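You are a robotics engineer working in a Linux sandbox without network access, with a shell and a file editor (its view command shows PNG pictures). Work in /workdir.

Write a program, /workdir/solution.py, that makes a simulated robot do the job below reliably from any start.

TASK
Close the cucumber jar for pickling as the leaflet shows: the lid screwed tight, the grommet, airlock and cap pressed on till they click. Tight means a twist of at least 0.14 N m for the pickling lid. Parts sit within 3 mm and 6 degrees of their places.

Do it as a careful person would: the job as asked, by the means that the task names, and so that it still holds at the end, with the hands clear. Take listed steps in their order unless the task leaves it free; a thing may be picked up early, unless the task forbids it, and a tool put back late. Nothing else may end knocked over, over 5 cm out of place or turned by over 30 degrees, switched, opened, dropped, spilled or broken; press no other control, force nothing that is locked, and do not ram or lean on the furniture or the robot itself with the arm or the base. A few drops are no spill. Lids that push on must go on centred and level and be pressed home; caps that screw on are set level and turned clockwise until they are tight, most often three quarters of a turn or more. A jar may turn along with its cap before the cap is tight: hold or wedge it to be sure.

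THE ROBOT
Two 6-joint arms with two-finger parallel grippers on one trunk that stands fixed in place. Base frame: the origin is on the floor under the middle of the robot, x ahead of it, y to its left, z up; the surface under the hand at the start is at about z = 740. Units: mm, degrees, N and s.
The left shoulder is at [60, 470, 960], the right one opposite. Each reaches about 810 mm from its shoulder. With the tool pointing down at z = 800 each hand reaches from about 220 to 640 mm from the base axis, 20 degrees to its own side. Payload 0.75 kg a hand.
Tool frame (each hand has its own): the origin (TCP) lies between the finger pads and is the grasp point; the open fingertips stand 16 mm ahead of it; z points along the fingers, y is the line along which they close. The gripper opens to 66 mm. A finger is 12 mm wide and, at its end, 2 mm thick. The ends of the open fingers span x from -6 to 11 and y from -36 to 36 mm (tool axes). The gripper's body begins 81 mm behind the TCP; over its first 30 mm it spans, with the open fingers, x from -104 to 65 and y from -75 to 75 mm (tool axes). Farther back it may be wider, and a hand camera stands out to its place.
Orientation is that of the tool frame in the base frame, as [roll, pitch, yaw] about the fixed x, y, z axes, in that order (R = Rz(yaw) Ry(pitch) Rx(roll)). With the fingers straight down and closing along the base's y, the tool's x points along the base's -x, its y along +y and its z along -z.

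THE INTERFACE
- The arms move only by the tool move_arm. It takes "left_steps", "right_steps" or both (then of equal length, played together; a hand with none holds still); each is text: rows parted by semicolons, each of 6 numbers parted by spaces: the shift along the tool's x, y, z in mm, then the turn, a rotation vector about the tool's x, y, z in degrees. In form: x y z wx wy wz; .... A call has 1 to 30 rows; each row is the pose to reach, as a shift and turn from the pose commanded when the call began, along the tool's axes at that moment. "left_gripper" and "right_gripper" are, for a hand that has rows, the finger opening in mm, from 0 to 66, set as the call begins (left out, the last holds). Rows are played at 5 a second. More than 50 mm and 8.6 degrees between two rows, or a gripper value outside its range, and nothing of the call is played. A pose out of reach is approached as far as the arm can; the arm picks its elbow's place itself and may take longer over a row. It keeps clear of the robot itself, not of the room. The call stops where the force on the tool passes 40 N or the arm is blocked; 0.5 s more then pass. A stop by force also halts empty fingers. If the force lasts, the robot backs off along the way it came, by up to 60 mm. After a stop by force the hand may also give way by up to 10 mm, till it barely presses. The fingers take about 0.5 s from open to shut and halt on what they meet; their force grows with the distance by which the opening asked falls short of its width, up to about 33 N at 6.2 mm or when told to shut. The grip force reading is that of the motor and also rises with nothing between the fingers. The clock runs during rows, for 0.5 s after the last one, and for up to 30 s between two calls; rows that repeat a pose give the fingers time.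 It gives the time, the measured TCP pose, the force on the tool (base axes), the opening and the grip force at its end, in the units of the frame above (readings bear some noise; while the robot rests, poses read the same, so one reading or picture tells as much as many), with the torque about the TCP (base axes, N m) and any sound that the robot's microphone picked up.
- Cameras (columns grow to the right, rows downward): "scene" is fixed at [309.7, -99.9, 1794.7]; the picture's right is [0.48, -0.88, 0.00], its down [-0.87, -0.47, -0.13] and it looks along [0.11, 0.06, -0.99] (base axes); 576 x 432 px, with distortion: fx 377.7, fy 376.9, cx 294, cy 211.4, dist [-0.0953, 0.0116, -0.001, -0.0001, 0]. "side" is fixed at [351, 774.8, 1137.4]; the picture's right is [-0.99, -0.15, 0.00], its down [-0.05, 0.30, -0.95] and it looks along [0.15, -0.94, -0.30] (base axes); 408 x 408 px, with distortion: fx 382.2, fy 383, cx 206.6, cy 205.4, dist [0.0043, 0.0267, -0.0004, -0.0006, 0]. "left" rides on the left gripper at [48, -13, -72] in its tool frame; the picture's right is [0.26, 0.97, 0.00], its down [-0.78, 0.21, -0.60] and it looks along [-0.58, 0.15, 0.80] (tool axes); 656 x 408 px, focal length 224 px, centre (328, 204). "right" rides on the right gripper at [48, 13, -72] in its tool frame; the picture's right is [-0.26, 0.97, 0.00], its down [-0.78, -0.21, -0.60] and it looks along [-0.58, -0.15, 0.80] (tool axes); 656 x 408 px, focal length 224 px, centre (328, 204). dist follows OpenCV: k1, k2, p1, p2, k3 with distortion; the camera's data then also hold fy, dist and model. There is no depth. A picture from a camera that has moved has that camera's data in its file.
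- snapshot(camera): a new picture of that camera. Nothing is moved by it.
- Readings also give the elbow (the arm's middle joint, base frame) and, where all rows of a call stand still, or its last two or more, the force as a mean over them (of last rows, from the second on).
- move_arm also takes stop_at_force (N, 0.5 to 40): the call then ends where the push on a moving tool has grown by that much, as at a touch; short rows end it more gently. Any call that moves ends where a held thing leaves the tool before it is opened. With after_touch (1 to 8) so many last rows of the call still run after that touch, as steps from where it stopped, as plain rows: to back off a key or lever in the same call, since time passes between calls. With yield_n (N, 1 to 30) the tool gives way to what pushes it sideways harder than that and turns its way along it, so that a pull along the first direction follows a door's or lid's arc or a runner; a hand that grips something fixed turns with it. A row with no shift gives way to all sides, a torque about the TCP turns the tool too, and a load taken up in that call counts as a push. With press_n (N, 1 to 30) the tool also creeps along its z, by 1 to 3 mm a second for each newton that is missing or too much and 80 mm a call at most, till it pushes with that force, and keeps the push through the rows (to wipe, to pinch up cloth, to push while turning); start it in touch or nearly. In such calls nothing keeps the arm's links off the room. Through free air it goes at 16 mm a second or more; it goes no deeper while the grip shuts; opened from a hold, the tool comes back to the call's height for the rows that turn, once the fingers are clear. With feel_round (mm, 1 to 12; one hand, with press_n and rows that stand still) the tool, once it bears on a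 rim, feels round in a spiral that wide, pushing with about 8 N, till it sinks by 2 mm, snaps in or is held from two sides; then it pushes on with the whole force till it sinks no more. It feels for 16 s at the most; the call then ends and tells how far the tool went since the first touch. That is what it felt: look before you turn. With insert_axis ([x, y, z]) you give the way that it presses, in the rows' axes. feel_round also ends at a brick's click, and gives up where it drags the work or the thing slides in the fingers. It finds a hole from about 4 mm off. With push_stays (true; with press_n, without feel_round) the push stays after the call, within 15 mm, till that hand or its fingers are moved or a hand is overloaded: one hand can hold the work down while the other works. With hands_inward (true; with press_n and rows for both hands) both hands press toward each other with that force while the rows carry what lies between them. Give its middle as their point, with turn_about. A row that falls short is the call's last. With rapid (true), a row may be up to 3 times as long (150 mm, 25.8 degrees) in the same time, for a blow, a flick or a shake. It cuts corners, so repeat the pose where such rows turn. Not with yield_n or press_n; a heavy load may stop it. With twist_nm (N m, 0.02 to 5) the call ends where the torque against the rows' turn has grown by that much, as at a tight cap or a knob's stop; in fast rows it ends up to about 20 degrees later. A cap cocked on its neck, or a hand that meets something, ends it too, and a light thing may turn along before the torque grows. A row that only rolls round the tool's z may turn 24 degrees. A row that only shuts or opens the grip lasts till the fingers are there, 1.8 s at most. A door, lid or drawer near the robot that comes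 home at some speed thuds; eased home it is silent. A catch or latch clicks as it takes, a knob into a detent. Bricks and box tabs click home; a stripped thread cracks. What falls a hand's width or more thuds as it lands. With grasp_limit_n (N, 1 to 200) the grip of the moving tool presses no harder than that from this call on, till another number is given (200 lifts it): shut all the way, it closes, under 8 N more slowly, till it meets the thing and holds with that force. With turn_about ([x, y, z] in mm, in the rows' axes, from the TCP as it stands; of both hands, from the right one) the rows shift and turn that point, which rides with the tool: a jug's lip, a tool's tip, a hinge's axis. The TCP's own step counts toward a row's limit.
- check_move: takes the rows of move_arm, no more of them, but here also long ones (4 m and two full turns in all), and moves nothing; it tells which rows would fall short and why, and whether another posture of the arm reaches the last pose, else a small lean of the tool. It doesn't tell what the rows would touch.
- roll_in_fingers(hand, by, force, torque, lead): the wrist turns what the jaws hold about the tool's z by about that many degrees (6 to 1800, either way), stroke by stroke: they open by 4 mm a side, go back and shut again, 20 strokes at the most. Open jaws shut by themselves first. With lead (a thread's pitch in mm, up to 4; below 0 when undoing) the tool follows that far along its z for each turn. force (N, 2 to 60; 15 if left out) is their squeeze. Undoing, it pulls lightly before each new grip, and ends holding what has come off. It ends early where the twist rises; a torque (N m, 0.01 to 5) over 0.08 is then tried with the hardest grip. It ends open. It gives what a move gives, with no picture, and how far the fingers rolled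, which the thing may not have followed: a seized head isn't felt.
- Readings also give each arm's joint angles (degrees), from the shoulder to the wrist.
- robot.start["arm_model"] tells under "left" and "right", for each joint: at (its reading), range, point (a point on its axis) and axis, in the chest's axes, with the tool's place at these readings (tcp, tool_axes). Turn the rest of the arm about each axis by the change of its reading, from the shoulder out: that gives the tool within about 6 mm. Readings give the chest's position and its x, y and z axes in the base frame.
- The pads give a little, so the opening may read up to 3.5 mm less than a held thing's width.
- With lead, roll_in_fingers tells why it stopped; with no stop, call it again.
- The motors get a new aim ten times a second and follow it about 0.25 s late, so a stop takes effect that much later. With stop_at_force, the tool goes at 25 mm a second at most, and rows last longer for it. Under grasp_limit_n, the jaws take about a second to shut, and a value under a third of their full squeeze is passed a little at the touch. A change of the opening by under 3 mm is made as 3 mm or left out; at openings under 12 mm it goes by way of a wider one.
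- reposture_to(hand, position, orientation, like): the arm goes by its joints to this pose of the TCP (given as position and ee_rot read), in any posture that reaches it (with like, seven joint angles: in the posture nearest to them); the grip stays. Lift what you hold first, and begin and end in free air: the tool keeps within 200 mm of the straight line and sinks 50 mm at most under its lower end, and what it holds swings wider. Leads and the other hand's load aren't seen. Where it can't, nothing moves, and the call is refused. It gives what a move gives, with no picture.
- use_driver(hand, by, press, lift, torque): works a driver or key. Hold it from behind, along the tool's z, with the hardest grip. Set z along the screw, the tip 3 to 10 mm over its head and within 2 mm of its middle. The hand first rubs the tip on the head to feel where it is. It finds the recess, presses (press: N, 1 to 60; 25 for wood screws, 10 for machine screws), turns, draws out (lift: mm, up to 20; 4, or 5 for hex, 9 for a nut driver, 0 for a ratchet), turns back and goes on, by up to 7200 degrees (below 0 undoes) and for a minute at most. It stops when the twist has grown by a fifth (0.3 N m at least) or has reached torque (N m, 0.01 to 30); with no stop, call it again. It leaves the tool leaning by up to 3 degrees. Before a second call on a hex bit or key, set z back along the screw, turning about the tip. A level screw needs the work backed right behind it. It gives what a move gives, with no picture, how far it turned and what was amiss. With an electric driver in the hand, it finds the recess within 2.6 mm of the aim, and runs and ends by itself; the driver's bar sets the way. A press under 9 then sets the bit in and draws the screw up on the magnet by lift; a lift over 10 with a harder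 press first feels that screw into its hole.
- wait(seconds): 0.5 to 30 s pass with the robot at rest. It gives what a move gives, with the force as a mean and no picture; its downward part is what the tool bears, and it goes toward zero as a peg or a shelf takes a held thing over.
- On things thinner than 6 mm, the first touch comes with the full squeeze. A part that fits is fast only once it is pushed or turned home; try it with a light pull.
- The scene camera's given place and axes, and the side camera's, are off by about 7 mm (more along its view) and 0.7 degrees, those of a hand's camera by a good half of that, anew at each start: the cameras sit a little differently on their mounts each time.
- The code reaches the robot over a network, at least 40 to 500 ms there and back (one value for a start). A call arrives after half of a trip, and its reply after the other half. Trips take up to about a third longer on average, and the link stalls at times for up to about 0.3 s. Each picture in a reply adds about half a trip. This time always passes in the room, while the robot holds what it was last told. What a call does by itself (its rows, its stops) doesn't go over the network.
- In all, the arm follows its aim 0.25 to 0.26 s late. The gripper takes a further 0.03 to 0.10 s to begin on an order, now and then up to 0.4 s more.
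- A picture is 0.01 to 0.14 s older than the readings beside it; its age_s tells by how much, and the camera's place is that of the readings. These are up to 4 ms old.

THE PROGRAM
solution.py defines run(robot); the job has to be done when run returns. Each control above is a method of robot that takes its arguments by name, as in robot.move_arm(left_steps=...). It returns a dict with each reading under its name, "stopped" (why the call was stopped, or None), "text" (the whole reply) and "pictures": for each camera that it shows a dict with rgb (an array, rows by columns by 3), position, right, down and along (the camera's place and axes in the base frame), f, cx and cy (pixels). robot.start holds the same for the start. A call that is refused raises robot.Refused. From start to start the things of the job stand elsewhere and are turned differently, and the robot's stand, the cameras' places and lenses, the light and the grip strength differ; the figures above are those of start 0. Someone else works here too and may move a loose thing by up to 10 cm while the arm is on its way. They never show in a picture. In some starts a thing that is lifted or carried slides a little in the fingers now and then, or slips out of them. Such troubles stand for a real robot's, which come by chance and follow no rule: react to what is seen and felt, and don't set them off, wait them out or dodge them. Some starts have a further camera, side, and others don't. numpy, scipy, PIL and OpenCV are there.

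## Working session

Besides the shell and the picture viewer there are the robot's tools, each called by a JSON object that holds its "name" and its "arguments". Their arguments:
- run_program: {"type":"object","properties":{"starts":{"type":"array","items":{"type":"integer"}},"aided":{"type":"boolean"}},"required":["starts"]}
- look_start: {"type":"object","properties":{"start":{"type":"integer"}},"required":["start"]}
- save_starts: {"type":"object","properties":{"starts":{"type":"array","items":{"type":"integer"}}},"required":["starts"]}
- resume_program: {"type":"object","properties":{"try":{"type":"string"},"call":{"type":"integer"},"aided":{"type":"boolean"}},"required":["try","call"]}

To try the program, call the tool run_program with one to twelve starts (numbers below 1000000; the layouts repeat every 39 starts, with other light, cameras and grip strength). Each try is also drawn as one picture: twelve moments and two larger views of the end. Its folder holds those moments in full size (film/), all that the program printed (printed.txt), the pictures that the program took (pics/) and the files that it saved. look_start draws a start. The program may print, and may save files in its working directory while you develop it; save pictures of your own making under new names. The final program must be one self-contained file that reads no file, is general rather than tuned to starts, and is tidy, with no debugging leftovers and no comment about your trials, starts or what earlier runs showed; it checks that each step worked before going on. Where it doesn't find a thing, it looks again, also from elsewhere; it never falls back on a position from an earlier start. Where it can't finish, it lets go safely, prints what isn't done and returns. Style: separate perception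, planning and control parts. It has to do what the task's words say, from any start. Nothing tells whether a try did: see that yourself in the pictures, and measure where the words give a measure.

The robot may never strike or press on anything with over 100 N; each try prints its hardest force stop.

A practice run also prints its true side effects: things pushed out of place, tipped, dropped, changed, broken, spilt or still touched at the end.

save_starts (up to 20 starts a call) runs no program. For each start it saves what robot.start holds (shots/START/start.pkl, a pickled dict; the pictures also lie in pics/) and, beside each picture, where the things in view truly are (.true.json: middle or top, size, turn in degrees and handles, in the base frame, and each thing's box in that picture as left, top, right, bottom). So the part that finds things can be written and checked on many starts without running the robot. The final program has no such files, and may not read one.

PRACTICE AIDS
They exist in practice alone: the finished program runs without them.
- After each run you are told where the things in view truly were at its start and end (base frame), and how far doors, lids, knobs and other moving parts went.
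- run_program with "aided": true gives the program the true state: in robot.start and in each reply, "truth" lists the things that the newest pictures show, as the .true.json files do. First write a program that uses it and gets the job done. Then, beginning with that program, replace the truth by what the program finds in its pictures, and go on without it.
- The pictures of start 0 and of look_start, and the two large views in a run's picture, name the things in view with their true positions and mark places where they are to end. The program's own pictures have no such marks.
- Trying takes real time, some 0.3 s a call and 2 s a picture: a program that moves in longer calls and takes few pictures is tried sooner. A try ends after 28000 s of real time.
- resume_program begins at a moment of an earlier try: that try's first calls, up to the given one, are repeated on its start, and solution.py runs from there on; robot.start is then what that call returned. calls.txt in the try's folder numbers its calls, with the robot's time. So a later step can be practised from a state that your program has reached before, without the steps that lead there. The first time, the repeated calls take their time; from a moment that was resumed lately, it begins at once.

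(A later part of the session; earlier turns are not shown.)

```bash
cd /workdir && cat dev/src/10_geometry.py dev/src/15_parts.py
```

```text
"""Closes the cucumber jar for pickling: press, weight, lid, grommet, airlock, float, cap.

The file has five parts: geometry, perception, planning, control and the job itself.
Lengths are in mm, angles in degrees, forces in N and torques in N m.
"""
import time
from contextlib import suppress
from copy import copy
from dataclasses import dataclass, field, replace
from functools import cache
from itertools import product

import cv2
import numpy as np
from scipy.linalg import block_diag
from scipy.spatial.transform import Rotation

# =============================================================================================
# Geometry: rotations, the arms and the parts
# =============================================================================================

UP = np.array([0.0, 0.0, 1.0])
LEVEL = np.array([1.0, 1.0, 0.0])
SIDES = {"left": -1, "right": 1}
JOINT_MIN = np.array([-175.0, -104.0, 2.0, -175.0, -105.0, -175.0])
JOINT_MAX = np.array([175.0, 70.0, 178.0, 175.0, 126.0, 175.0])
UPPER_ARM = np.array([60.0, 0.0, 300.0])
FOREARM = 300.0
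WRIST_TO_TCP = 199.7


class Trouble(Exception):
    """A step did not work out; the message says what was seen or felt."""


def unit(v):
    return v / np.maximum(np.linalg.norm(v, axis=-1, keepdims=True), 1e-9)


def level_length(v):
    return np.hypot(v[..., 0], v[..., 1])


def turn(rotvec):
    return Rotation.from_rotvec(rotvec, degrees=True).as_matrix()


def rotvec_of(matrix):
    return Rotation.from_matrix(matrix).as_rotvec(degrees=True)


def about(axis, angle):
    """Rotation matrices about the x (0), y (1) or z (2) axis, for one angle or many."""
    a = np.radians(angle)
    i, j = (axis + 1) % 3, (axis + 2) % 3
    m = np.zeros(np.shape(a) + (3, 3))
    m[..., axis, axis] = 1.0
    m[..., i, i] = m[..., j, j] = np.cos(a)
    m[..., j, i] = np.sin(a)
    m[..., i, j] = -np.sin(a)
    return m


def frame_along(axis):
    """A rotation whose z is the given axis."""
    z = unit(np.asarray(axis, float))
    x = unit(np.cross([0.0, 1.0, 0.0] if abs(z[1]) < 0.9 else [1.0, 0.0, 0.0], z))
    return np.column_stack([x, np.cross(z, x), z])


def angle_between(a, b):
    return np.degrees(np.arccos(np.clip(np.sum(unit(a) * unit(b), axis=-1), -1, 1)))


def bearing(v):
    return np.degrees(np.arctan2(v[..., 1], v[..., 0]))


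def hand_axes(heading, tilt):
    """Tool axes with a level closing line, the fingers leaning by tilt toward the heading."""
    return about(2, heading) @ about(1, 180.0 - np.asarray(tilt, float))


def shoulder(side):
    return np.array([60.0, -470.0 * SIDES[side], 960.0])


def arm_chain(side, q):
    """Elbow, wrist, TCP and tool axes at the joint angles q (one set or many)."""
    s = SIDES[side]
    axes = about(2, s * q[..., 0]) @ about(1, q[..., 1])
    elbow = shoulder(side) + axes @ UPPER_ARM
    axes = axes @ about(1, q[..., 2])
    wrist = elbow + FOREARM * axes[..., 2]
    axes = axes @ about(2, s * q[..., 3]) @ about(1, q[..., 4]) @ about(2, s * q[..., 5])
    return elbow, wrist, wrist + WRIST_TO_TCP * axes[..., 2], axes


def arm_joints(side, tcp, axes):
    """Joint angles, elbow up and wrist bent forward, for tool poses; NaN where out of reach."""
    s = SIDES[side]
    wrist = tcp - WRIST_TO_TCP * axes[..., 2] - shoulder(side)
    upper = np.linalg.norm(UPPER_ARM)
    crank = np.degrees(np.arctan2(UPPER_ARM[0], UPPER_ARM[2]))
    cosine = (np.sum(wrist**2, axis=-1) - upper**2 - FOREARM**2) / (2 * upper * FOREARM)
    bend = np.arccos(np.where(np.abs(cosine) <= 1, cosine, np.nan))
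    lean = np.arctan2(np.hypot(wrist[..., 0], wrist[..., 1]), wrist[..., 2])
    lean = lean - np.arctan2(FOREARM * np.sin(bend), upper + FOREARM * np.cos(bend))
    waist, lift, elbow = bearing(wrist), np.degrees(lean) - crank, np.degrees(bend) + crank
    m = np.swapaxes(about(2, waist) @ about(1, lift + elbow), -1, -2) @ axes
    roll = np.degrees(np.arctan2(m[..., 1, 2], m[..., 0, 2]))
    pitch = np.degrees(np.arccos(np.clip(m[..., 2, 2], -1, 1)))
    spin = np.degrees(np.arctan2(m[..., 2, 1], -m[..., 2, 0]))
    return np.stack([s * waist, lift, elbow, s * roll, pitch, s * spin], axis=-1)


def arm_jacobian(side, q, point=(0.0, 0.0, 0.0)):
    """Shift (mm) of a point of the tool and turn (degrees) of the tool, per degree of each joint."""
    _, _, tcp, axes = arm_chain(side, q + np.vstack([np.zeros(6), 1e-3 * np.eye(6)]))
    places = tcp + axes @ np.asarray(point, float)
    return 1e3 * np.hstack([places[1:] - places[0], rotvec_of(axes[1:] @ axes[0].T)]).T

TABLE_Z = 740.0


@dataclass(frozen=True)
class Shape:
    """A round part: its section as (radius, height) corners, and the range of its colour.

    The colour is given against the table's wood, as lowest and highest values of
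    log(red / green), log(blue / green) and log(green). Rings are further circles that show
    as edges; of a clear part only they and the flanks do. Haze is how broad its contour looks.
    Leans are the angles from upright at which it can rest on the table, the usual one first.
    """
    name: str
    profile: tuple
    colour: tuple
    rings: tuple = ()
    clear: bool = False
    haze: float = 0.0
    leans: tuple = (0,)

    @property
    def radius(self):
        return max(r for r, _ in self.profile)

    @property
    def height(self):
        return max(z for _, z in self.profile)


WOOD_COLOUR = ((-0.15, -0.2, -1.0), (0.15, 0.24, 0.5))
WHITE_COLOUR = ((-0.42, 0.26, 0.25), (-0.2, 0.55, 1.2))
JAR = Shape("jar", ((0, 0), (47, 0), (47, 125), (41.5, 148), (41.5, 165), (38, 165),
                    (38, 121), (0, 121)),
            ((-0.55, -0.25, -0.9), (-0.22, 0.24, 0.25)),
            rings=((38, 165), (41.5, 165), (43.5, 126.5)), clear=True)
PRESS = Shape("press", ((0, 0), (36, 0), (36, 3), (6.7, 3), (6.7, 36), (5, 38.5), (0, 38.5)),
              ((-1.4, -0.45, -1.0), (-0.58, 0.22, 0.7)), leans=(0, 131))
WEIGHT = Shape("weight", ((7.3, 0), (34, 0), (34, 13.3), (14.7, 13.3), (14.7, 33.7), (7.3, 33.7)),
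               ((-0.9, 0.35, -0.8), (-0.45, 0.7, 0.9)), leans=(0, 133))
LID = Shape("lid", ((8.1, 0), (46.4, 0), (46.4, 17.2), (20.5, 17.2), (20.5, 35.5), (8.1, 35.5)),
            ((-0.42, 0.26, 0.1), (-0.2, 0.55, 1.2)), leans=(0, 180))
GROMMET = Shape("grommet", ((5.2, 0), (7.6, 0), (7.6, 8.2), (12.8, 8.2), (12.8, 16.5), (6.5, 16.5),
                            (5.2, 15.1)),
                ((-0.45, 0.2, -2.6), (-0.05, 0.65, -0.6)), leans=(0, 57, 90, 180))
AIRLOCK = Shape("airlock", ((0, 0), (3.2, 0), (4.2, 2), (4.2, 17.5), (16.5, 30.5), (16.5, 92.3),
                            (14.5, 92.3), (14.5, 31.5), (0, 31.5)),
                ((-0.42, 0.22, -0.4), (-0.15, 0.52, 0.42)),
                rings=((16.8, 59.6), (16.8, 60.9)), haze=1.0, leans=(90, 180))
FLOAT = Shape("float", ((0, 0), (11.5, 0), (11.5, 39.4), (9.5, 41.6), (0, 41.6)),
              ((-0.4, -1.8, -0.7), (0.1, -0.32, 1.0)), leans=(0, 90, 180))
CAP = Shape("cap", ((0, 10), (17.7, 10), (17.7, 0), (20, 0), (20, 10.5), (18.8, 12), (0, 12)),
            ((0.22, 0.1, -1.3), (1.3, 0.6, 0.6)), leans=(0, 90, 180))
BLOCK = Shape("block", ((0, 0), (45, 0), (45, 28), (0, 28)),     # a cylinder round its corners
              ((-0.27, -0.03, 0.3), (-0.08, 0.2, 0.9)))
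PARTS = (PRESS, WEIGHT, LID, GROMMET, AIRLOCK, FLOAT, CAP)


@dataclass(frozen=True)
class Thing:
    """A part in a pose: the middle of its underside and the direction of its axis."""
    shape: Shape
    foot: np.ndarray
    axis: np.ndarray = field(default_factory=UP.copy)

    def at(self, height):
        return self.foot + height * self.axis

    @property
    def middle(self):
        return self.at(self.shape.height / 2)

    @property
    def lying(self):
        return abs(self.axis[2]) < 0.95

    @property
    def frame(self):
        """Axes round its own one that change little when it is turned a little on the table."""
        if self.lying:
            return about(2, bearing(self.axis)) @ about(1, angle_between(self.axis, UP))
        return frame_along(self.axis)

    def moved(self, shift):
        return replace(self, foot=self.foot + shift)

    def carried(self, place, axes):
        """This thing, given in a frame with that place and those axes, in the outer frame."""
        return Thing(self.shape, place + axes @ self.foot, axes @ self.axis)

    def seen_from(self, place, axes):
        return self.carried(-place @ axes, axes.T)

    def points(self, radius, height, angle):
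        local = np.stack(np.broadcast_arrays(radius * np.cos(angle), radius * np.sin(angle),
                                             height), axis=-1)
        return self.foot + local @ frame_along(self.axis).T

    def hull(self, count=12):
        """Points round each corner of the section."""
        radius, height = np.array(self.shape.profile, float).T[:, :, None]
        return self.points(radius, height, np.linspace(0, 2 * np.pi, count, endpoint=False))


def resting(shape, xy=(0.0, 0.0), axis=UP):
    """The part on the table, its middle over xy."""
    thing = Thing(shape, -axis * shape.height / 2, axis)
    return thing.moved(np.r_[xy[0], xy[1], TABLE_Z - thing.hull(72)[..., 2].min()])


def table_poses(shape, leans, xy=(0.0, 0.0), count=24):
    """The part on the table at each of these leans, in so many headings."""
    return [resting(shape, xy, about(2, heading) @ about(1, lean)[:, 2]) for lean in leans
            for heading in np.arange(count if lean % 180 else 1) * 360 / count]
```

```bash
cd /workdir && cat dev/src/20_perception.py
```

```text
# =============================================================================================
# Perception: pictures, outlines and the calibration of the arms
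# =============================================================================================

# Edges of a finger in the tool frame, y counted outward from its pad, and a hull round it.
FINGER_EDGES = np.array([[16.02, 16.65, -20.0], [7.99, 0.66, 18.51], [-2.04, 0.26, 17.51],
                         [-23.34, 5.92, -45.0]])
FINGER_HULL = np.vstack([FINGER_EDGES, [[18, 20, -24], [20, 34, -28], [22, 44, -45], [22, 6, -50],
                                        [-24, 6, -75], [0, 60, -60]]])
TABLE_GRID = np.stack(np.meshgrid(np.arange(160.0, 780, 4), np.arange(-620.0, 540, 4), [0.0]),
                      axis=-1).reshape(-1, 3)


def gauss_newton(errors, start, mean, stiffness, scale, rounds=2):
    """Robust least squares with a Gaussian prior; errors(x) has one row per measurement."""
    x = np.array(start, float)
    for _ in range(rounds):
        error = errors(x)
        slope = np.stack([errors(x + 1e-3 * step) - error for step in np.eye(len(x))], -1) * 1e3
        weight = 1 / np.sqrt(1 + np.sum(error**2, axis=1, keepdims=True) / scale**2)
        slope = (slope * weight[..., None]).reshape(-1, len(x))
        information = slope.T @ slope
        x -= np.linalg.solve(information + stiffness,
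                             slope.T @ (error * weight).ravel() + stiffness @ (x - mean))
    return x, information


def hand_camera(side):
    """The nominal place and axes of a hand's camera in its tool frame."""
    s = SIDES[side]
    along = unit(np.array([-0.5767, -0.1528 * s, 0.8025]))
    down = unit(np.cross(along, [-0.256 * s, 0.9667, 0.0]))
    return np.array([48.2, 12.8 * s, -72.1]), np.column_stack([np.cross(down, along), down, along])


def both_fingers(points, opening):
    points = points + [0.0, opening / 2, 0.0]
    return np.stack([points, points * [1, -1, 1]])


def sample(image, pixels):
    grid = pixels.reshape(-1, pixels.shape[-2], 2).astype(np.float32)
    parts = [cv2.remap(image, part, None, cv2.INTER_LINEAR, borderMode=cv2.BORDER_CONSTANT)
             for part in np.array_split(grid, len(grid) // 30000 + 1)]
    return np.concatenate(parts).reshape(pixels.shape[:-1] + image.shape[2:])


class View:
    """A picture and where it was taken from; Rig.aim puts in the calibrated pose."""

    def __init__(self, camera, picture):
        self.camera = camera
        self.q = self.opening = None           # of the arm, if the camera rides on one
        self.image = cv2.GaussianBlur(picture["rgb"].astype(np.float32), (0, 0), 0.6)
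        given = np.column_stack([picture["right"], picture["down"], picture["along"]])
        self.given_axes = self.axes = Rotation.from_matrix(given).as_matrix()
        self.given_place = self.place = np.array(picture["position"], float)
        self.given_focal = self.focal = np.array([picture["f"], picture.get("fy", picture["f"])])
        self.centre = np.array([picture["cx"], picture["cy"]]) - 0.5
        self.distortion = picture.get("dist")
        self.wood, self.free, self.cache = None, None, {}

    def without_picture(self):
        view = copy(self)
        view.image, view.free, view.cache = None, None, {}
        return view

    def project(self, points):
        local = (points - self.place) @ self.axes
        flat = np.clip(local[..., :2] / np.maximum(local[..., 2:], 1.0), -20, 20)
        if self.distortion is not None:
            squared = np.minimum(np.sum(flat**2, axis=-1, keepdims=True), 1.5)
            flat = flat * (1 + self.distortion[0] * squared + self.distortion[1] * squared**2)
        return flat * self.focal + self.centre

    def pixel_size(self, point):
        return max((point - self.place) @ self.axes[:, 2], 20.0) / self.focal[0]

    def tones(self):
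        red, green, blue = cv2.split(np.log(self.image + 12))
        return np.dstack([red - green, blue - green, green])

    def likeness(self, colour):
        """For each pixel, how well it fits a range of colour, from 0 to 1."""
        if colour not in self.cache:
            tones = self.tones() - self.wood
            excess = (tones - np.clip(tones, *np.float32(colour))) / np.float32([0.04, 0.05, 0.12])
            self.cache = dict(list(self.cache.items())[-1:])
            self.cache[colour] = np.exp(-0.5 * np.einsum("ijk,ijk->ij", excess, excess))
        return self.cache[colour]

    def paint(self, mask, points):
        """Blanks the convex outline of some points in a mask."""
        if np.min((points - self.place) @ self.axes[:, 2]) > 1:
            hull = cv2.convexHull(np.round(self.project(points)).astype(np.int32))
            cv2.fillConvexPoly(mask, hull, 0)

    def free_of(self, things):
        """The mask of what neither the fingers nor these things hide."""
        mask = self.free.copy()
        for thing in things:
            rings = thing.hull(24)
            for pair in zip(rings, rings[1:]):
                self.paint(mask, np.vstack(pair))
        return cv2.erode(mask, np.ones((5, 5)), borderValue=0)

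    def normals(self, points, tangents):
        """Directions in the picture across lines through these points."""
        return unit(self.project(points + 0.5 * tangents) - self.project(points))[:, ::-1] * [1, -1]

    def edges(self, points, tangents, reach):
        """The edge nearest to each point, within reach pixels: its pixel, normal and strength."""
        pixels, normals = self.project(points), self.normals(points, tangents)
        along = normals[:, ::-1] * [-1, 1]
        offsets = 0.5 * np.arange(-round(2 * reach) - 2, round(2 * reach) + 3)
        line = pixels[:, None] + normals[:, None] * offsets[:, None]
        colours = sum(sample(self.image, line + k * along[:, None]) for k in (-1, 0, 1)) / 3
        slope = np.linalg.norm(colours[:, 2:] - colours[:, :-2], axis=2)
        before, here, after, offsets = slope[:, :-2], slope[:, 1:-1], slope[:, 2:], offsets[2:-2]
        peaks = (here >= before) & (here >= after) & (here > 3)
        best = np.argmax(peaks * here * np.exp(-0.5 * (offsets / reach)**2), axis=1)
        before, here, after = (a[np.arange(len(best)), best] for a in (before, here, after))
        bend = np.minimum(before - 2 * here + after, -1e-6)
        finer = np.clip(0.25 * (before - after) / bend, -0.3, 0.3)
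        found = pixels + normals * (offsets[best] + finer)[:, None]
        return found, normals, peaks.any(axis=1) * np.minimum(here / 15, 1)


def wood_tone(views):
    """The table's colour as one camera shows it; other colours are judged against it."""
    tones = np.vstack([view.tones()[::4, ::4].reshape(-1, 3) for view in views])
    woody = (np.abs(tones[:, 0] - 0.4) < 0.26) & (np.abs(tones[:, 1] + 0.55) < 0.3)
    return np.median(tones[woody], axis=0)


def outline(thing, eye, spacing):
    """Points and tangents of the edges that show from the eye, and which of them are contours."""
    shape = thing.shape
    local = (eye - thing.foot) @ frame_along(thing.axis)
    distance, facing = np.hypot(local[0], local[1]), np.arctan2(local[1], local[0])
    corners = np.array(shape.profile, float)
    runs = np.roll(corners, -1, axis=0) - corners
    normals = unit(runs[:, ::-1] * [1, -1])
    rows = []

    def circle(radius):
        return np.linspace(0, 2 * np.pi, int(np.clip(2 * np.pi * radius / spacing, 16, 90)), False)

    for i, (radius, height) in enumerate(corners):
        if radius > 0 and not shape.clear:
            angle = circle(radius)
            first, second = (n[0] * (distance * np.cos(angle) - radius) + n[1] * (local[2] - height)
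                             > 0 for n in (normals[i - 1], normals[i]))
            shows = first | second if runs[i] @ normals[i - 1] < 0 else first & second
            rows += [(radius, height, a, 0, 0, c) for a, c in zip(angle[shows], (first ^ second)[shows])]
        if normals[i, 0] > 0.3:
            cosine = (radius - normals[i, 1] / normals[i, 0] * (local[2] - height)) / max(distance, 1e-6)
            count = int(min(np.linalg.norm(runs[i]) / spacing, 30)) if abs(cosine) < 1 else 0
            rows += [(*(corners[i] + runs[i] * (k + 0.5) / count), sign * np.arccos(cosine), *runs[i], 1)
                     for k in range(count) for sign in (-1, 1)]
    for radius, height in shape.rings:
        rows += [(radius, height, a, 0, 0, 1) for a in circle(radius)]
    radius, height, angle, outward, upward, contour = np.array(rows, float).T
    angle = angle + facing
    points = thing.points(radius, height, angle)
    onward = thing.points(radius + 1e-3 * outward, height + 1e-3 * upward,
                          angle + 1e-3 * ((outward == 0) & (upward == 0)))
    shows = np.ones(len(points), bool) if shape.clear else ~hides(thing, points, eye)
    return points[shows], unit(onward - points)[shows], contour[shows] > 0


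def hides(thing, points, eye):
    """Whether the thing itself lies between each of its points and the eye."""
    shape = thing.shape
    section = np.zeros((int(shape.height * 4) + 9, int(shape.radius * 4) + 9), np.float32)
    cv2.fillPoly(section, [np.round(np.array(shape.profile) * 4 + [0, 4]).astype(np.int32)], 1)
    steps = np.arange(1, np.hypot(shape.height, 2 * shape.radius), 1.2)[:, None]
    rays = (points - thing.foot)[:, None] + unit(eye - points)[:, None] * steps
    height = rays @ thing.axis
    radius = np.sqrt(np.maximum(np.sum(rays**2, axis=-1) - height**2, 0))
    inside = sample(cv2.erode(section, np.ones((3, 3))), np.stack([radius, height + 1], -1) * 4)
    return inside.max(axis=1) > 0.5


def skin(thing):
    """Points spread evenly just inside the part's surface."""
    corners = np.array(thing.shape.profile, float)
    area = np.linalg.norm(np.diff(corners, axis=0), axis=1) * (corners[1:, 0] + corners[:-1, 0])
    share = np.r_[0, np.cumsum(area + 1e-6)] / area.sum()
    where = (np.arange(40) + 0.5) / 40
    radius, height = (np.interp(where, share, column) for column in corners.T)
    return thing.points(0.85 * radius, height, 2.4 * np.arange(40))


def surround(thing):
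    """A level ring of points a little outside the part."""
    hull = thing.hull().reshape(-1, 3) - thing.middle
    angle = np.linspace(0, 2 * np.pi, 20, endpoint=False)
    ways = np.column_stack([np.cos(angle), np.sin(angle), 0 * angle])
    support = hull[np.argmax(hull @ ways.T, axis=0)] * [1, 1, 0]
    return thing.middle + support + ways * (7 + 0.3 * np.ptp(hull[:, 2]))


def table_scores(view, thing, shifts):
    """How well the part, shifted over the table, fits the colours of a view; NaN where unseen."""
    def mean(points, *colours):
        pixels = view.project(points + shifts[:, None])
        free = sample(view.free, pixels)
        total = np.where(free.mean(axis=1) > 0.6, free.sum(axis=1), np.nan)
        return [np.sum(free * sample(view.likeness(c), pixels), axis=1) / total for c in colours]

    inside, = mean(skin(thing), thing.shape.colour)
    alike, wood = mean(surround(thing), thing.shape.colour, WOOD_COLOUR)
    return inside * np.minimum(wood / 0.45, 1) - alike


def search_table(views, poses, taken=()):
    """Shifts these poses of a part from the origin all over the table, judging them by colour.

    Gives the best pose and its mean score in the views.
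    """
    start, shape = poses[0], poses[0].shape
    votes, voters = np.zeros((2, len(TABLE_GRID)))
    for view in views:
        pixels = view.project(start.middle + TABLE_GRID)[:, None]
        width = int(shape.radius / view.pixel_size(np.array([400, 0, TABLE_Z]))) // 2 * 2 + 3
        patches = cv2.blur(view.likeness(shape.colour), (min(width, 31),) * 2)
        near_wood = cv2.blur(view.likeness(WOOD_COLOUR), (min(4 * width, 99),) * 2) > 0.15
        votes += sample(patches * near_wood * view.free, pixels)[:, 0]
        voters += sample(view.free, pixels)[:, 0]
    hopeful = votes > 0.25 * voters + 0.03 * len(views)
    for other in taken:
        hopeful &= np.linalg.norm((TABLE_GRID - other.middle)[:, :2], axis=1) > other.shape.radius
    shifts = TABLE_GRID[hopeful]
    best = (None, 0.0)
    for thing in poses if len(shifts) else ():
        scores = np.array([table_scores(view, thing, shifts) for view in views])
        scores = np.nansum(scores, axis=0) / (np.isfinite(scores).sum(axis=0) + 0.1 * len(views))
        if scores.max() > best[1]:
            best = (thing.moved(shifts[np.argmax(scores)]), scores.max())
    return best


@dataclass(frozen=True)
class Fit:
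    """A part's pose as one view shows it."""
    thing: Thing
    support: float             # share of the visible contour that lies on an edge
    visible: float             # share of the contour that is in sight
    length: int                # how many points of the contour are in sight
    colour: float              # share of what is in sight that has the part's colour
    surprise: float            # the squared distance from the guess, in likely errors
    information: np.ndarray    # of the middle's place, from the edges alone

    @property
    def good(self):
        return self.support > 0.55 and self.support * self.visible > 0.2 and self.colour > 0.3

    def evidence(self):
        """Grows with the edges that this pose explains, for telling unlike poses apart."""
        return (self.support - 0.42) * self.length

    def merit(self):
        return self.good + self.support + 0.3 * self.colour - 0.005 * self.surprise


def displaced(points, middle, moves):
    """Points shifted and turned about a middle, by one move (mm, degrees) or each of many."""
    turns = np.swapaxes(turn(moves[..., 3:]), -1, -2)
    return middle + moves[..., None, :3] + (points - middle) @ turns


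class Matcher:
    """Matches a part's outline to a view.

    Each row of spread is one likely error of the guess; x tells how much there is of each.
    """

    def __init__(self, view, guess, spread, cover):
        self.view, self.guess, self.spread = view, guess, spread
        self.free = view.free_of(cover)
        self.pixel = view.pixel_size(guess.middle)
        self.colour = view.likeness(guess.shape.colour)

    def posed(self, x):
        guess = self.guess
        foot, tip = displaced(np.array([guess.foot, guess.at(1.0)]), guess.middle, x @ self.spread)
        return Thing(guess.shape, foot, tip - foot)

    def mean_in_sight(self, values, pixels):
        seen = sample(self.free, pixels)
        return np.sum(seen * values, axis=1) / (seen.sum(axis=1) + 5)

    def merits(self, thing, moves, reach):
        """For each move, how much the picture changes across the contour, within reach pixels."""
        view = self.view
        points, tangents, contour = outline(thing, view.place, max(3 * self.pixel, 2))
        points, tangents = points[contour], tangents[contour]
        across = reach * view.normals(points, tangents)
        pixels = view.project(displaced(points, thing.middle, moves))

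        def change(image):
            return sample(image, pixels + across) - sample(image, pixels - across)

        merit = np.minimum(np.linalg.norm(change(view.image), axis=-1) / (10 + 8 * reach), 1)
        if not thing.shape.clear:
            merit += np.abs(change(self.colour))
        body = view.project(displaced(skin(thing), thing.middle, moves))
        return (self.mean_in_sight(merit, pixels)
                + min(reach / 3, 1) * self.mean_in_sight(sample(self.colour, body), body))

    def search(self):
        """The x that does best among random ones, drawn from ever narrower ranges."""
        x, random = np.zeros(len(self.spread)), np.random.default_rng(0)
        doubt = np.linalg.norm(self.spread[:, :3], axis=1).max() / self.pixel
        breadth, lengths = 1.5, np.linspace(0, 1, 300)[:, None]**0.5
        for reach in [r for r in (12, 6, 3, 1.5) if r < 0.7 * doubt] + [0.8, 0.8]:
            steps = random.normal(size=(300, len(x))) * lengths * breadth
            merit = self.merits(self.posed(x), steps @ self.spread, reach)
            merit -= 0.005 * np.sum((x + steps)**2, axis=1)
            x = x + steps[np.argsort(merit)[-3:]].mean(axis=0)
            breadth = min(0.6 * breadth, 2 * reach / doubt)
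        return x

    def refine(self, x):
        """The fit that comes of drawing the outline from x to the edges nearest to it."""
        view, shape = self.view, self.guess.shape
        for reach in (1, 1) if shape.clear else (2.5, 1.5, 1.5):
            thing = self.posed(x)
            points, tangents, contour = outline(thing, view.place, 2.5 * self.pixel)
            sight = sample(self.free, view.project(points)[None])[0] > 0.9
            found, normals, strength = view.edges(points, tangents, reach)
            weight = sight * strength * np.where(contour, 1, 0.5)
            weight *= 3 / np.sqrt(max(weight.sum() / 25, 1))
            scale = weight.max() + 1e-6

            def errors(move):
                miss = view.project(displaced(points, thing.middle, move)) - found
                return (weight * np.sum(miss * normals, axis=1))[:, None]

            step, _ = gauss_newton(lambda change: errors(change @ self.spread), 0 * x, -x,
                                   np.eye(len(x)), 0.3 * reach * scale)
            x = x + step
        _, information = gauss_newton(errors, step @ self.spread, 0, np.eye(6), 0.5 * scale, 1)
        thing = self.posed(x)
        return Fit(thing, *self.support(thing), self.tint(thing), x @ x, information[:3, :3])

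    def tint(self, thing):
        """The share in the part's colour of its body, or of its top if a clear wall pales it."""
        points = skin(thing)
        pixels = self.view.project(points[np.argsort(-points[:, 2])])[None]
        seen, alike = sample(self.free, pixels)[0], sample(self.colour, pixels)[0]
        return max(seen[:n] @ alike[:n] / max(seen[:n].sum(), 3) for n in (8, len(points)))

    def support(self, thing):
        """The share of the contour in sight that lies on an edge, and how much is in sight."""
        points, tangents, contour = outline(thing, self.view.place, 2.5 * self.pixel)
        points, tangents = points[contour], tangents[contour]
        pixels, slack = self.view.project(points), max(0.9, thing.shape.haze / self.pixel)
        sight = sample(self.free, pixels[None])[0] > 0.9
        found, _, strength = self.view.edges(points, tangents, slack + 0.6)
        close = np.linalg.norm(found - pixels, axis=1) < slack
        borne_out = np.sum(sight * close * np.minimum(2 * strength, 1))
        return borne_out / max(sight.sum(), 8), sight.mean(), sight.sum()


def fit_outline(view, guess, spread, cover=()):
    """The better of two fits: the one nearest to the guess, and the one that a search finds."""
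    matcher = Matcher(view, guess, spread, cover)
    return max(map(matcher.refine, (np.zeros(len(spread)), matcher.search())), key=Fit.merit)


def agreed_pose(views, starts):
    """The pose that two views both bear out best, or None; each start is a guess and a spread."""
    options = []
    for (guess, spread), (first, second) in product(starts, (views, views[::-1])):
        fit = fit_outline(first, guess, spread)
        if fit.good:
            check = fit_outline(second, fit.thing, spread_of(1, 1.2, 1.5))
            if check.good and fit.support + check.support > 1.4:
                options.append((fit.merit() + check.merit(), check.thing))
    return max(options, key=lambda option: option[0], default=(0, None))[1]


def stem_contrast(view, airlock):
    """How much bluer the picture is on the airlock's stem than beside it; 0 if out of sight."""
    stem = airlock.at(np.arange(3.0, 18, 2)[:, None])
    across = 10 * unit(np.cross(airlock.axis, airlock.foot - view.place))
    pixels = view.project(np.array([stem, stem + across, stem - across]))
    red, _, blue = np.moveaxis(np.log(sample(view.image, pixels) + 12), -1, 0)
    on, *beside = np.mean(blue - red, axis=1)
    return (on - max(beside)) * (sample(view.free, pixels).min() > 0.5)


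def spread_of(level=0.0, height=0.0, lean=0.0, heading=0.0):
    """Likely errors of a pose in the room, in mm and degrees."""
    rows = np.diag([level, level, height, lean, lean, heading]).astype(float)
    return rows[rows.any(axis=1)]


def spread_in_grip(thing, pinch, closing, doubt):
    """Likely errors of a held part's pose: it sinks between the pads, and swivels about them."""
    level = unit(np.cross(closing, UP))
    ways = np.array([np.cross(closing, level), level, closing])
    turns = ways * np.array([[0.5], [0.5], [1.5 * doubt]])
    shifts = ways * np.array([[doubt], [0.3 + 0.25 * doubt], [0.3]])
    return np.block([[shifts, 0 * ways],
                     [np.cross(np.radians(turns), thing.middle - pinch), turns]])


@dataclass
class Sighting:
    """Where a camera saw a landmark, in the camera's own frame."""
    view: View
    landmark: int
    point: np.ndarray
    root: np.ndarray           # turns an error of the point into units of its scatter


class Rig:
    """What is known of the errors of the arms and cameras, refined by every sighting.

    Each camera has 16 values: 6 joint offsets, the shift of its arm's base, the shift and turn
    on its mount, and the error of its focal length in percent.
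    """
    HAND_DOUBT = np.array([0.8, 0.35, 0.35, 2.5, 2.5, 2.5, 6, 6, 4, 3.3, 3.3, 3.3, .3, .3, .3, .4])
    FIXED_DOUBT = np.array([1e-3] * 9 + [9, 9, 9, 0.7, 0.7, 0.7, 0.5])

    def __init__(self):
        self.forget()

    def forget(self):
        doubts = {"left": self.HAND_DOUBT, "right": self.HAND_DOUBT, "scene": self.FIXED_DOUBT}
        self.values = {camera: np.zeros(16) for camera in doubts}
        self.priors = {camera: (np.zeros(16), np.diag(doubt**-2.0)) for camera, doubt in doubts.items()}
        self.wood, self.landmarks, self.sightings = {}, [], []

    def chain(self, side, q):
        """The true elbow, wrist, TCP and tool axes at these readings."""
        *points, axes = arm_chain(side, q + self.values[side][:6])
        return *(point + self.values[side][6:9] for point in points), axes

    def tool(self, side, q):
        return self.chain(side, q)[2:]

    def joints(self, side, tcp, axes):
        """The readings at which the tool truly has this pose."""
        return arm_joints(side, tcp - self.values[side][6:9], axes) - self.values[side][:6]

    def mount(self, side, values=None):
        values = self.values[side] if values is None else values
        place, axes = hand_camera(side)
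        return place + values[9:12], turn(values[12:15]) @ axes

    def camera_poses(self, views, values):
        camera = views[0].camera
        if camera not in SIDES:
            return (np.array([view.given_place for view in views]) + values[9:12],
                    turn(values[12:15]) @ np.array([view.given_axes for view in views]))
        _, _, tcp, tool = arm_chain(camera, np.array([view.q for view in views]) + values[:6])
        place, axes = self.mount(camera, values)
        return tcp + values[6:9] + tool @ place, tool @ axes

    def aim(self, view):
        """Gives a view its calibrated pose, its reference colour and the mask of the fingers."""
        values = self.values[view.camera]
        (view.place,), (view.axes,) = self.camera_poses([view], values)
        view.focal = view.given_focal * (1 + values[15] / 100)
        view.wood = self.wood[view.camera]
        view.free = np.ones(view.image.shape[:2], np.float32)
        if view.camera in SIDES:
            tcp, axes = self.tool(view.camera, view.q)
            for hull in both_fingers(FINGER_HULL, view.opening):
                view.paint(view.free, tcp + hull @ axes.T)
        return view

    def learn_mount(self, views):
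        """Finds how a hand's camera sits on its mount from the edges of the open fingers."""
        side, view = views[0].camera, copy(views[0])
        view.image = np.mean([v.image for v in views], axis=0)
        runs = np.diff(FINGER_EDGES, axis=0)
        picks = [(i, t) for i, line in enumerate(((.1, .93, 20), (.25, .75, 8), (.06, .9, 26)))
                 for t in np.linspace(*line)]
        points = both_fingers(np.array([FINGER_EDGES[i] + t * runs[i] for i, t in picks]), view.opening)
        tangents = both_fingers(unit(runs[[i for i, _ in picks]]), 0)
        points, tangents = points.reshape(-1, 3), tangents.reshape(-1, 3)

        def pixels(values):
            view.place, view.axes = self.mount(side, values)
            view.focal = view.given_focal * (1 + values[15] / 100)
            return view.project(points)

        values = np.zeros(16)
        outward = unit(pixels(values) - view.project(points + tangents))[:, ::-1] * [-1, 1]
        outward *= np.repeat([2.5, -2.5], len(picks))[:, None]
        shifts = np.stack(np.meshgrid(*[np.arange(-11.0, 12)] * 2, np.arange(-10.5, 11, 1.5)), -1).reshape(-1, 1, 3)
        light, trial = np.log(view.image.max(axis=2) + 20), view.project(points - shifts)
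        steps = sample(light, trial + outward) - sample(light, trial - outward)
        values[9:12] = shifts[np.argmax(np.abs(steps.mean(axis=1))), 0]
        mean, stiffness = self.priors[side]
        for reach in (5, 3, 2, 2):
            pixels(values)
            found, normals, strength = view.edges(points, tangents, reach)
            values, information = gauss_newton(
                lambda x: (1.5 * strength * np.sum((pixels(x) - found) * normals, axis=1))[:, None],
                values, mean, stiffness, reach / 3)
        self.values[side], self.priors[side] = values, (values, stiffness + information)

    def add_landmark(self, point):
        self.landmarks.append(np.array(point, float))
        return len(self.landmarks) - 1

    def add_sighting(self, view, landmark, thing, information=None):
        ray = thing.middle - view.place
        pixel = view.pixel_size(thing.middle)
        along = np.outer(unit(ray), unit(ray))
        depth = 0.5 + 0.4 * pixel * np.linalg.norm(ray) / thing.shape.radius
        if information is None:
            scatter = (2 + pixel)**2 * np.eye(3) + (0.2 * np.linalg.norm(ray))**2 * along
        else:
            scatter = np.linalg.inv(information + 1e-4 * np.eye(3)) + (0.2 + 0.2 * pixel)**2 * np.eye(3) + depth**2 * along
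        root = np.linalg.cholesky(np.linalg.inv(view.axes.T @ scatter @ view.axes)).T
        point = ray @ view.axes * np.r_[view.focal / view.given_focal, 1]
        self.sightings.append(Sighting(view.without_picture(), landmark, point, root))

    def adjust(self, scales=(2.5,)):
        """Refits the errors and the landmarks to all sightings; returns each one's misfit."""
        cameras = list(self.values)
        groups = [[s for s in self.sightings if s.view.camera == camera] for camera in cameras]
        heights = np.array(self.landmarks)[:, 2]
        size = 16 * len(cameras)

        def errors(x):
            marks, rows = np.column_stack([x[size:].reshape(-1, 2), heights]), []
            for group, values in zip(groups, x[:size].reshape(-1, 16)):
                if group:
                    places, axes = self.camera_poses([s.view for s in group], values)
                    local = np.einsum("ni,nij->nj", marks[[s.landmark for s in group]] - places, axes)
                    local[:, :2] *= 1 + values[15] / 100
                    rows.append(np.einsum("nij,nj->ni", [s.root for s in group], local - [s.point for s in group]))
            return np.vstack(rows)

        marks = np.array(self.landmarks)[:, :2].ravel()
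        x = np.concatenate([*self.values.values(), marks])
        mean = np.concatenate([*(self.priors[camera][0] for camera in cameras), marks])
        stiffness = block_diag(*(self.priors[camera][1] for camera in cameras), 1e-4 * np.eye(len(marks)))
        for scale in scales:
            x, _ = gauss_newton(errors, x, mean, stiffness, scale)
        self.values = dict(zip(cameras, x[:size].reshape(-1, 16)))
        self.landmarks = list(np.column_stack([x[size:].reshape(-1, 2), heights]))
        return np.linalg.norm(errors(x), axis=1)
```

```bash
cd /workdir && cat dev/src/25_world.py dev/src/40_control.py
```

```text
LEAFLET_HEIGHT, LEAFLET_DEPTH, LEAFLET_LEAN = 268.0, 200.0, np.radians(28.0)


@dataclass(frozen=True)
class Obstacle:
    """A thing with flat faces: a point, the faces' outward normals and their distances from it."""
    origin: np.ndarray
    normals: tuple
    offsets: tuple

    def distance(self, points):
        return np.max((points - self.origin) @ np.transpose(self.normals) - self.offsets, axis=-1)


def level_grid(xs, ys, z):
    return np.stack(np.meshgrid(xs, ys, [z]), axis=-1)[:, :, 0]


def largest_patch(grid, mask):
    """The points of a grid in the largest patch of its mask, specks and cracks ignored."""
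    mask = cv2.morphologyEx(mask.astype(np.uint8), cv2.MORPH_OPEN, np.ones((3, 3)))
    count, labels = cv2.connectedComponents(cv2.morphologyEx(mask, cv2.MORPH_CLOSE, np.ones((5, 5))))
    return max((grid[labels == label] for label in range(1, count)), key=len, default=[])


def find_leaflet(view, things):
    """The leaflet, which stands like a tent, from the straight line of its foot; or None."""
    grid = level_grid(np.arange(380.0, 900, 4), np.arange(-520.0, 520, 4), TABLE_Z)
    white = sample(view.likeness(WHITE_COLOUR) * view.free_of(things), view.project(grid))
    cells = largest_patch(grid, white > 0.3)
    if len(cells) < 400:
        return None

    def front(away):
        return cells[cells @ away < np.percentile(cells @ away, 0.3) + 20]

    away = max(about(2, np.arange(-40.0, 41))[:, :, 0], key=lambda way: len(front(way)))
    across = np.cross(UP, away)
    low, high = np.percentile(front(away) @ across, [0, 100])
    foot = away * np.min(front(away) @ away) + across * (low + high) / 2 + TABLE_Z * UP
    face, half = UP * np.sin(LEAFLET_LEAN) - away * np.cos(LEAFLET_LEAN), max((high - low) / 2, 210)
    return Obstacle(foot, (face, away, across, -across, UP),
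                    (0, LEAFLET_DEPTH, half, half, LEAFLET_HEIGHT))


def find_block(views, things):
    """The wooden block, from the rectangle of its top; or None."""
    block, score = search_table(views, [resting(BLOCK)], things)
    if score < 0.3:
        return None
    span = np.arange(-80.0, 80, 1.5)
    grid = block.foot + level_grid(span, span, BLOCK.height)
    seen = np.array([sample(view.free_of(things), view.project(grid)) for view in views])
    alike = np.array([sample(view.likeness(BLOCK.colour), view.project(grid)) for view in views])
    share = np.sum(seen * alike, axis=0) / (seen.sum(axis=0) + 0.1)
    cells = largest_patch(grid, share >= 0.6 * np.percentile(share, 90))
    middle, sides, angle = cv2.minAreaRect(cells[:, :2].astype(np.float32))
    x, y, _ = about(2, angle).T
    return Obstacle(np.r_[middle, TABLE_Z], (x, -x, y, -y, UP),
                    (*np.repeat(sides, 2) / 2 + 1, BLOCK.height))


class World:
    """Where the things are: those on the table, and the stack of parts in and on the jar."""

    GUIDES = (PRESS, WEIGHT, LID, FLOAT, CAP)

    def __init__(self):
        self.rig = Rig()
        self.things, self.marks, self.stack, self.obstacles = {}, {}, [JAR], []

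    def others(self, *shapes):
        return [thing for shape, thing in self.things.items() if shape not in shapes]

    def put(self, thing):
        """Records a new pose; earlier sightings of the part no longer tell where it is."""
        self.things[thing.shape] = thing
        self.marks.pop(thing.shape, None)

    def remove(self, shape):
        self.things.pop(shape, None)
        self.marks.pop(shape, None)

    @property
    def anchor(self):
        """The part of the stack that shows best where the jar stands."""
        return next(shape for shape in (LID, WEIGHT, PRESS, JAR) if shape in self.stack)

    def move_stack(self, anchor):
        """Records a new pose of the anchor; the rest of the stack follows it over the table."""
        shift = (anchor.foot - self.things.get(anchor.shape, anchor).foot) * LEVEL
        for shape in self.stack:
            self.put(anchor if shape is anchor.shape else self.things[shape].moved(shift))

    def calibrate(self, views):
        """Learns the rig's errors from the fingers and from the parts of the plainest colours.

        Tells whether enough of these parts were in sight.
        """
        rig = self.rig
        rig.forget()
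        self.things, self.marks = {}, {}
        for camera in rig.values:
            own = [view for view in views if view.camera == camera]
            rig.wood[camera] = wood_tone(own)
            if camera in SIDES:
                rig.learn_mount(own)
        for view in views:
            rig.aim(view)
        for shape in self.GUIDES:
            found = [(view, *search_table([view], [resting(shape)])) for view in views]
            found = [each for each in found if each[2] > 0.45]
            if len(found) < 2:
                continue
            middles = np.array([thing.middle for _, thing, _ in found])
            votes = np.exp(-(np.linalg.norm(middles - middles[:, None], axis=2) / 80)**2)
            votes = max(votes * [score**2 for _, _, score in found], key=np.sum)
            self.things[shape] = resting(shape, votes @ middles / votes.sum())
            self.marks[shape] = rig.add_landmark(self.things[shape].middle)
            for (view, thing, _), vote in zip(found, votes):
                if vote > 0.05:
                    rig.add_sighting(view, self.marks[shape], thing)
        if len(self.marks) < 3:
            return False
        self.adjust(views, (20, 8, 3))
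        for doubt in (4.0, 1.5):
            rig.sightings = []
            for view in views:
                self.sight(view, self.marks, doubt)
            self.adjust(views)
        return True

    def adjust(self, views, scales=(2.5,)):
        self.rig.adjust(scales)
        for shape, mark in self.marks.items():
            thing = self.things[shape]
            self.things[shape] = thing.moved(self.rig.landmarks[mark] - thing.middle)
        for view in views:
            self.rig.aim(view)

    def over_jar(self, thing):
        return JAR in self.things and level_length(thing.middle - self.things[JAR].foot) < 45

    def cover(self, view, thing, held=None):
        """The things that may hide part of this one in a view."""
        def nearer(other):
            if self.over_jar(thing) and self.over_jar(other):
                return order.index(other.shape) > order.index(thing.shape)
            return (np.linalg.norm((other.middle - view.place)[:2])
                    < np.linalg.norm((thing.middle - view.place)[:2]))

        order = (JAR,) + PARTS
        cover = [other for other in self.others(thing.shape) if nearer(other)]
        return cover + ([held.carried(*self.rig.tool(view.camera, view.q))] if held else [])

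    def fit(self, view, thing, spread, held=None):
        """The part's outline fitted in a view, or None if it is out of sight there."""
        cover = self.cover(view, thing, held)
        points, _, contour = outline(thing, view.place, 5)
        if np.mean(sample(view.free_of(cover), view.project(points[contour])[None])) < 0.25:
            return None
        return fit_outline(view, thing, spread, cover)

    def fit_either_way(self, views, thing, spread, trust=0.0):
        """Fits in the views that show the part, turned end for end if it lies so and fits better."""
        guesses = [(thing, trust)]
        if abs(thing.axis[2]) < 0.05:
            middle = 2 * skin(thing).mean(axis=0) - thing.middle
            guesses.append((resting(thing.shape, middle, -thing.axis), 0.0))
        options = []
        for guess, merit in guesses:
            fits = {view: fit for view in views if (fit := self.fit(view, guess, spread))}
            merit += sum(fit.support**2 for fit in fits.values())
            if thing.shape is AIRLOCK:
                merit += sum(stem_contrast(view, fit.thing) for view, fit in fits.items())
            options.append((merit, list(fits.values())))
        return max(options, key=lambda option: option[0])[1]

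    def sight(self, view, shapes, doubt):
        """Adds what a view shows of the landmarks to the calibration."""
        for shape in shapes:
            fit = self.fit(view, self.things[shape], spread_of(doubt, doubt))
            if fit and fit.good:
                self.rig.add_sighting(view, self.marks[shape], fit.thing, fit.information)

    def identify(self, thing, views):
        """Of all the ways that a part may rest at this place, the one that fits best, or None.

        With two views, it may also be found propped up on something else.
        """
        def fitted(pose):
            fits = [self.fit(view, pose, spread_of(4, 1.2, 0, 6 * pose.lying)) for view in views]
            return list(filter(None, fits))

        def evidence(fits):
            return sum(map(Fit.evidence, fits))

        shape = thing.shape
        fits = max(map(fitted, table_poses(shape, shape.leans, thing.middle)), key=evidence)
        if len(views) == 2 and not (fits and min(fit.support for fit in fits) > 0.75):
            guesses = [pose.moved(rise * UP) for rise in (5, 20)
                       for pose in table_poses(shape, {25, *shape.leans}, thing.middle, 6)]
            propped = agreed_pose(views, product(guesses, [spread_of(5, 5, 10)]))
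            if propped and evidence(rivals := fitted(propped)) > 1.2 * evidence(fits):
                fits = rivals
        fit = max(fits, key=Fit.evidence, default=None)
        return fit.thing if fit and fit.good else None

    def search(self, poses, views):
        """Looks all over the table for a part in one of these poses; gives it roughly, or None."""
        shape = poses[0].shape
        taken = self.others(shape, *(self.stack if shape in self.stack else ()))
        thing, score = search_table(views, poses, taken)
        if score < 0.3:
            return None
        fits = self.fit_either_way(views, thing, spread_of(4, 0.5, 0, 8 * thing.lying))
        found = [fit.thing for fit in fits if fit.good]
        if not found:
            return self.identify(thing, views) or (thing if score > 0.5 else None)
        axis = unit(np.median([each.axis for each in found], axis=0))
        middle = np.r_[np.median([each.middle for each in found], axis=0)[:2], thing.middle[2]]
        return Thing(shape, middle - axis * shape.height / 2, axis)
# =============================================================================================
# Control: moving the soft arms
# =============================================================================================

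JOINT_STIFFNESS = np.array([1.4, 4.4, 4.1, 1.5, 2.0, 1.0])         # N m per degree
JOINT_FRICTION = np.array([0.22, 0.68, 0.38, 0.06, 0.06, 0.22])    # in degrees of command
ROW_SHIFT, ROW_TURN, MOST_ROWS = 45.0, 8.0, 30
SETTLING_TIME = 0.3            # pictures lag, and an arm still sways when its move ends


def gravity_lead(q):
    """How far the command has to lead the joints to bear the arm's weight."""
    upper, fore = np.sin(np.radians([q[1] + 11.0, q[1] + q[2]]))
    return np.array([0.0, -1.15 * upper - 0.45 * fore, -0.35 * fore, 0.0, -0.25, 0.0])


def push_lead(side, q, push, point):
    """How far the command has to lead for a point of the tool to push straight down."""
    return -push * np.degrees(arm_jacobian(side, q, point)[2]) / 1000 / JOINT_STIFFNESS


def row_lengths(side, path):
    """How many rows of the greatest length it takes from each point of a joint path to the next."""
    _, _, tcp, axes = arm_chain(side, path)
    shift = np.linalg.norm(np.diff(tcp, axis=0), axis=1)
    swing = np.linalg.norm(rotvec_of(axes[1:] @ np.swapaxes(axes[:-1], 1, 2)), axis=1)
    return np.maximum(shift / ROW_SHIFT, swing / ROW_TURN) + 1e-9


def interpolated(path, marks, at):
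    """The joint angles at some marks, of a path whose points have the given marks."""
    return np.column_stack([np.interp(at, marks, joint) for joint in np.transpose(path)])


def in_reach(path):
    if not np.isfinite(path).all():
        raise Trouble("a pose is out of reach")


class Arm:
    """One arm's readings, and the joint angles that it is thought to be commanded to."""

    def __init__(self, side, reply):
        self.side = side
        self.read(reply)
        self.mounts = []           # where each picture put the camera in the tool frame
        self.bias = np.zeros(6)    # the lead that is needed beyond gravity_lead
        self.restart()

    def restart(self):
        """At the start and after a stop, the arm is commanded to stay where it is."""
        self.command = self.holding(self.q)
        self.drag = np.zeros(6)    # how far each joint's friction is taken up, from -1 to 1

    def read(self, reply):
        axes = Rotation.from_euler("xyz", reply[self.side + "_ee_rot"], degrees=True).as_matrix()
        self.q = arm_joints(self.side, np.array(reply[self.side + "_position"], float), axes)
        self.opening = reply[self.side + "_grip_width"]
        self.squeeze = reply[self.side + "_grip_force"]
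        self.force = np.array(reply.get(self.side + "_mean force", reply[self.side + "_ft_force"]))
        self.torque = np.array(reply[self.side + "_torque"], float)

    def read_view(self, view):
        """A picture brings no readings, but its camera's given pose tells the joint angles."""
        axes = view.given_axes @ hand_camera(self.side)[1].T
        self.mounts.append((view.given_place - arm_chain(self.side, self.q)[2]) @ axes)
        tcp = view.given_place - axes @ np.median(self.mounts, axis=0)
        self.q = arm_joints(self.side, tcp, axes)
        view.q, view.opening = self.q, self.opening

    def holding(self, q):
        """The command under which the joints rest at q without any strain."""
        return q + gravity_lead(q) + self.bias

    def learn_bias(self):
        self.bias += 0.5 * (self.command - JOINT_FRICTION * self.drag - self.holding(self.q))

    def steps(self, commands):
        """The rows that take the command through these joint angles; they then count as sent."""
        _, _, tcp, axes = arm_chain(self.side, np.vstack([self.command, commands]))
        rows = np.hstack([(tcp[1:] - tcp[0]) @ axes[0], rotvec_of(axes[0].T @ axes[1:])])
        for change in np.diff(np.vstack([self.command, commands]), axis=0):
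            self.drag = np.clip(self.drag + change / JOINT_FRICTION, -1, 1)
        self.command = np.array(commands[-1])
        return "; ".join(" ".join(f"{value:.3f}" for value in row) for row in rows)

    def commands_along(self, path, push=0.0, point=(0.0, 0.0, 0.0)):
        """Commands for a joint path, led by what weight, friction and a push will hold back."""
        commands = []
        for before, q in zip([self.q, *path], path):
            lead = push_lead(self.side, q, push, point)
            way = np.tanh((q - before + np.clip(lead, -0.3, 0.3)) / 0.2)
            commands.append(self.holding(q) + lead + JOINT_FRICTION * way)
        return commands


class Body:
    """The robot's two arms, its cameras and its microphone."""

    def __init__(self, robot):
        self.robot = robot
        self.arms = {side: Arm(side, robot.start) for side in SIDES}
        self.clicks = 0            # how many fits were heard to snap in and not to pop out again
        self.leaning = False       # whether an arm leant on something during the last move
        self.slipping = False      # whether that move ended as a held thing left its place

    def listen(self, reply):
        heard = str(reply.get("heard"))
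        self.clicks += heard.count("snap") + heard.count("click") - heard.count("pop")
        return reply

    def send(self, commands, opening=None, **options):
        """Plays joint commands, given for each arm that moves; tells why they stopped, if so."""
        paths = {side: in_reach([self.arms[side].command, *rows]) for side, rows in commands.items()}
        lengths = np.max([row_lengths(side, path) for side, path in paths.items()], axis=0)
        marks = np.concatenate([row + np.linspace(0, 1, int(length / 1.04) + 2)[1:]
                                for row, length in enumerate(lengths)])
        self.leaning = False
        for batch in np.array_split(marks, (len(marks) - 1) // MOST_ROWS + 1):
            for side, path in paths.items():
                rows = interpolated(path, np.arange(len(path)), batch)
                options[side + "_steps"] = self.arms[side].steps(rows)
                if opening is not None:
                    options[side + "_gripper"] = float(opening)
            reply = self.listen(self.robot.move_arm(**options))
            self.leaning |= "leant on" in reply["text"]
            self.slipping = "left the tool" in str(reply["stopped"])
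            for arm in self.arms.values():
                arm.read(reply)
            if reply["stopped"]:
                for side in paths:
                    self.arms[side].restart()
                return reply["stopped"]
        return None

    def travel(self, paths, opening=None):
        """Moves one arm or both through free air along joint paths, easing into the end."""
        fine, marks = {}, {}
        for side, path in paths.items():
            corners = [self.arms[side].command, *self.arms[side].commands_along(in_reach(path))]
            fine[side] = np.vstack([np.linspace(a, b, 40) for a, b in zip(corners, corners[1:])])
            marks[side] = np.r_[0.0, np.cumsum(row_lengths(side, fine[side]))]
        length = max(0.3, *(each[-1] for each in marks.values()))
        rows = int(np.ceil(length + 0.6))
        shares = np.r_[np.linspace(0, 1 - min(0.25 / length, 0.4), rows + 1)[1:], 1.0]
        stopped = self.send({side: interpolated(fine[side], marks[side], shares * marks[side][-1])
                             for side in paths}, opening)
        if stopped:
            raise Trouble(f"the arm did not get there: {stopped}")
        for side in paths:
            self.arms[side].learn_bias()

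    def bear(self, side, path, push, point, **options):
        """Follows a fine joint path while a point of the tool pushes straight down."""
        arm = self.arms[side]
        commands = arm.commands_along(in_reach(path), push, point)
        return self.send({side: [(arm.command + commands[0]) / 2, *commands]}, **options)

    def relax(self, side):
        """Takes all strain off the joints where they stand."""
        arm = self.arms[side]
        self.send({side: np.linspace(arm.command, arm.holding(arm.q), 4)[1:]})

    def grip(self, side, opening, rows=2, **options):
        self.send({side: [self.arms[side].command] * rows}, opening, **options)

    def miss(self, side, goal, point):
        """How far a point of the tool is from where it would be at the goal's joint angles."""
        _, _, tcp, axes = arm_chain(side, in_reach([goal, self.arms[side].q]))
        return np.subtract(*(tcp + axes @ point))

    def nudge(self, side, goal, point, height_weight=0.7):
        """Moves a point of the tool a short way to its goal, sparing joints that would reverse."""
        arm = self.arms[side]
        slope = arm_jacobian(side, arm.q, point)
        weights = np.array([2.0, 2.0, height_weight, 1.2, 1.2, 0.3])
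        wanted = np.r_[self.miss(side, goal, point), slope[3:] @ (goal - arm.q)] * weights
        slope = slope * weights[:, None]
        options = []
        for used in product((0, 1), repeat=3):
            part = slope * np.r_[used, 1, 1, 1]
            change = np.linalg.solve(part.T @ part + 0.3 * np.eye(6), part.T @ wanted)
            slack = np.tanh(np.abs(change) / 0.03) * JOINT_FRICTION * (np.sign(change) - arm.drag)
            doubt = part * (0.25 * np.abs(slack) + 0.06)
            options.append((np.sum((wanted - part @ change)**2) + np.sum(doubt**2), change + slack))
        change = min(options, key=lambda option: option[0])[1]
        rows = int(np.linalg.norm(wanted[:3] / weights[:3]) / 8) + 1
        shares = np.r_[1:rows + 1, rows] / rows
        stopped = self.send({side: arm.command + np.outer(shares, change)})
        if stopped and not self.slipping:
            raise Trouble(f"the hand has met something: {stopped}")

    def picture(self, camera):
        time.sleep(SETTLING_TIME)
        view = View(camera, self.listen(self.robot.snapshot(camera=camera))["pictures"][camera])
        if camera in SIDES:
            self.arms[camera].read_view(view)
        return view
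```

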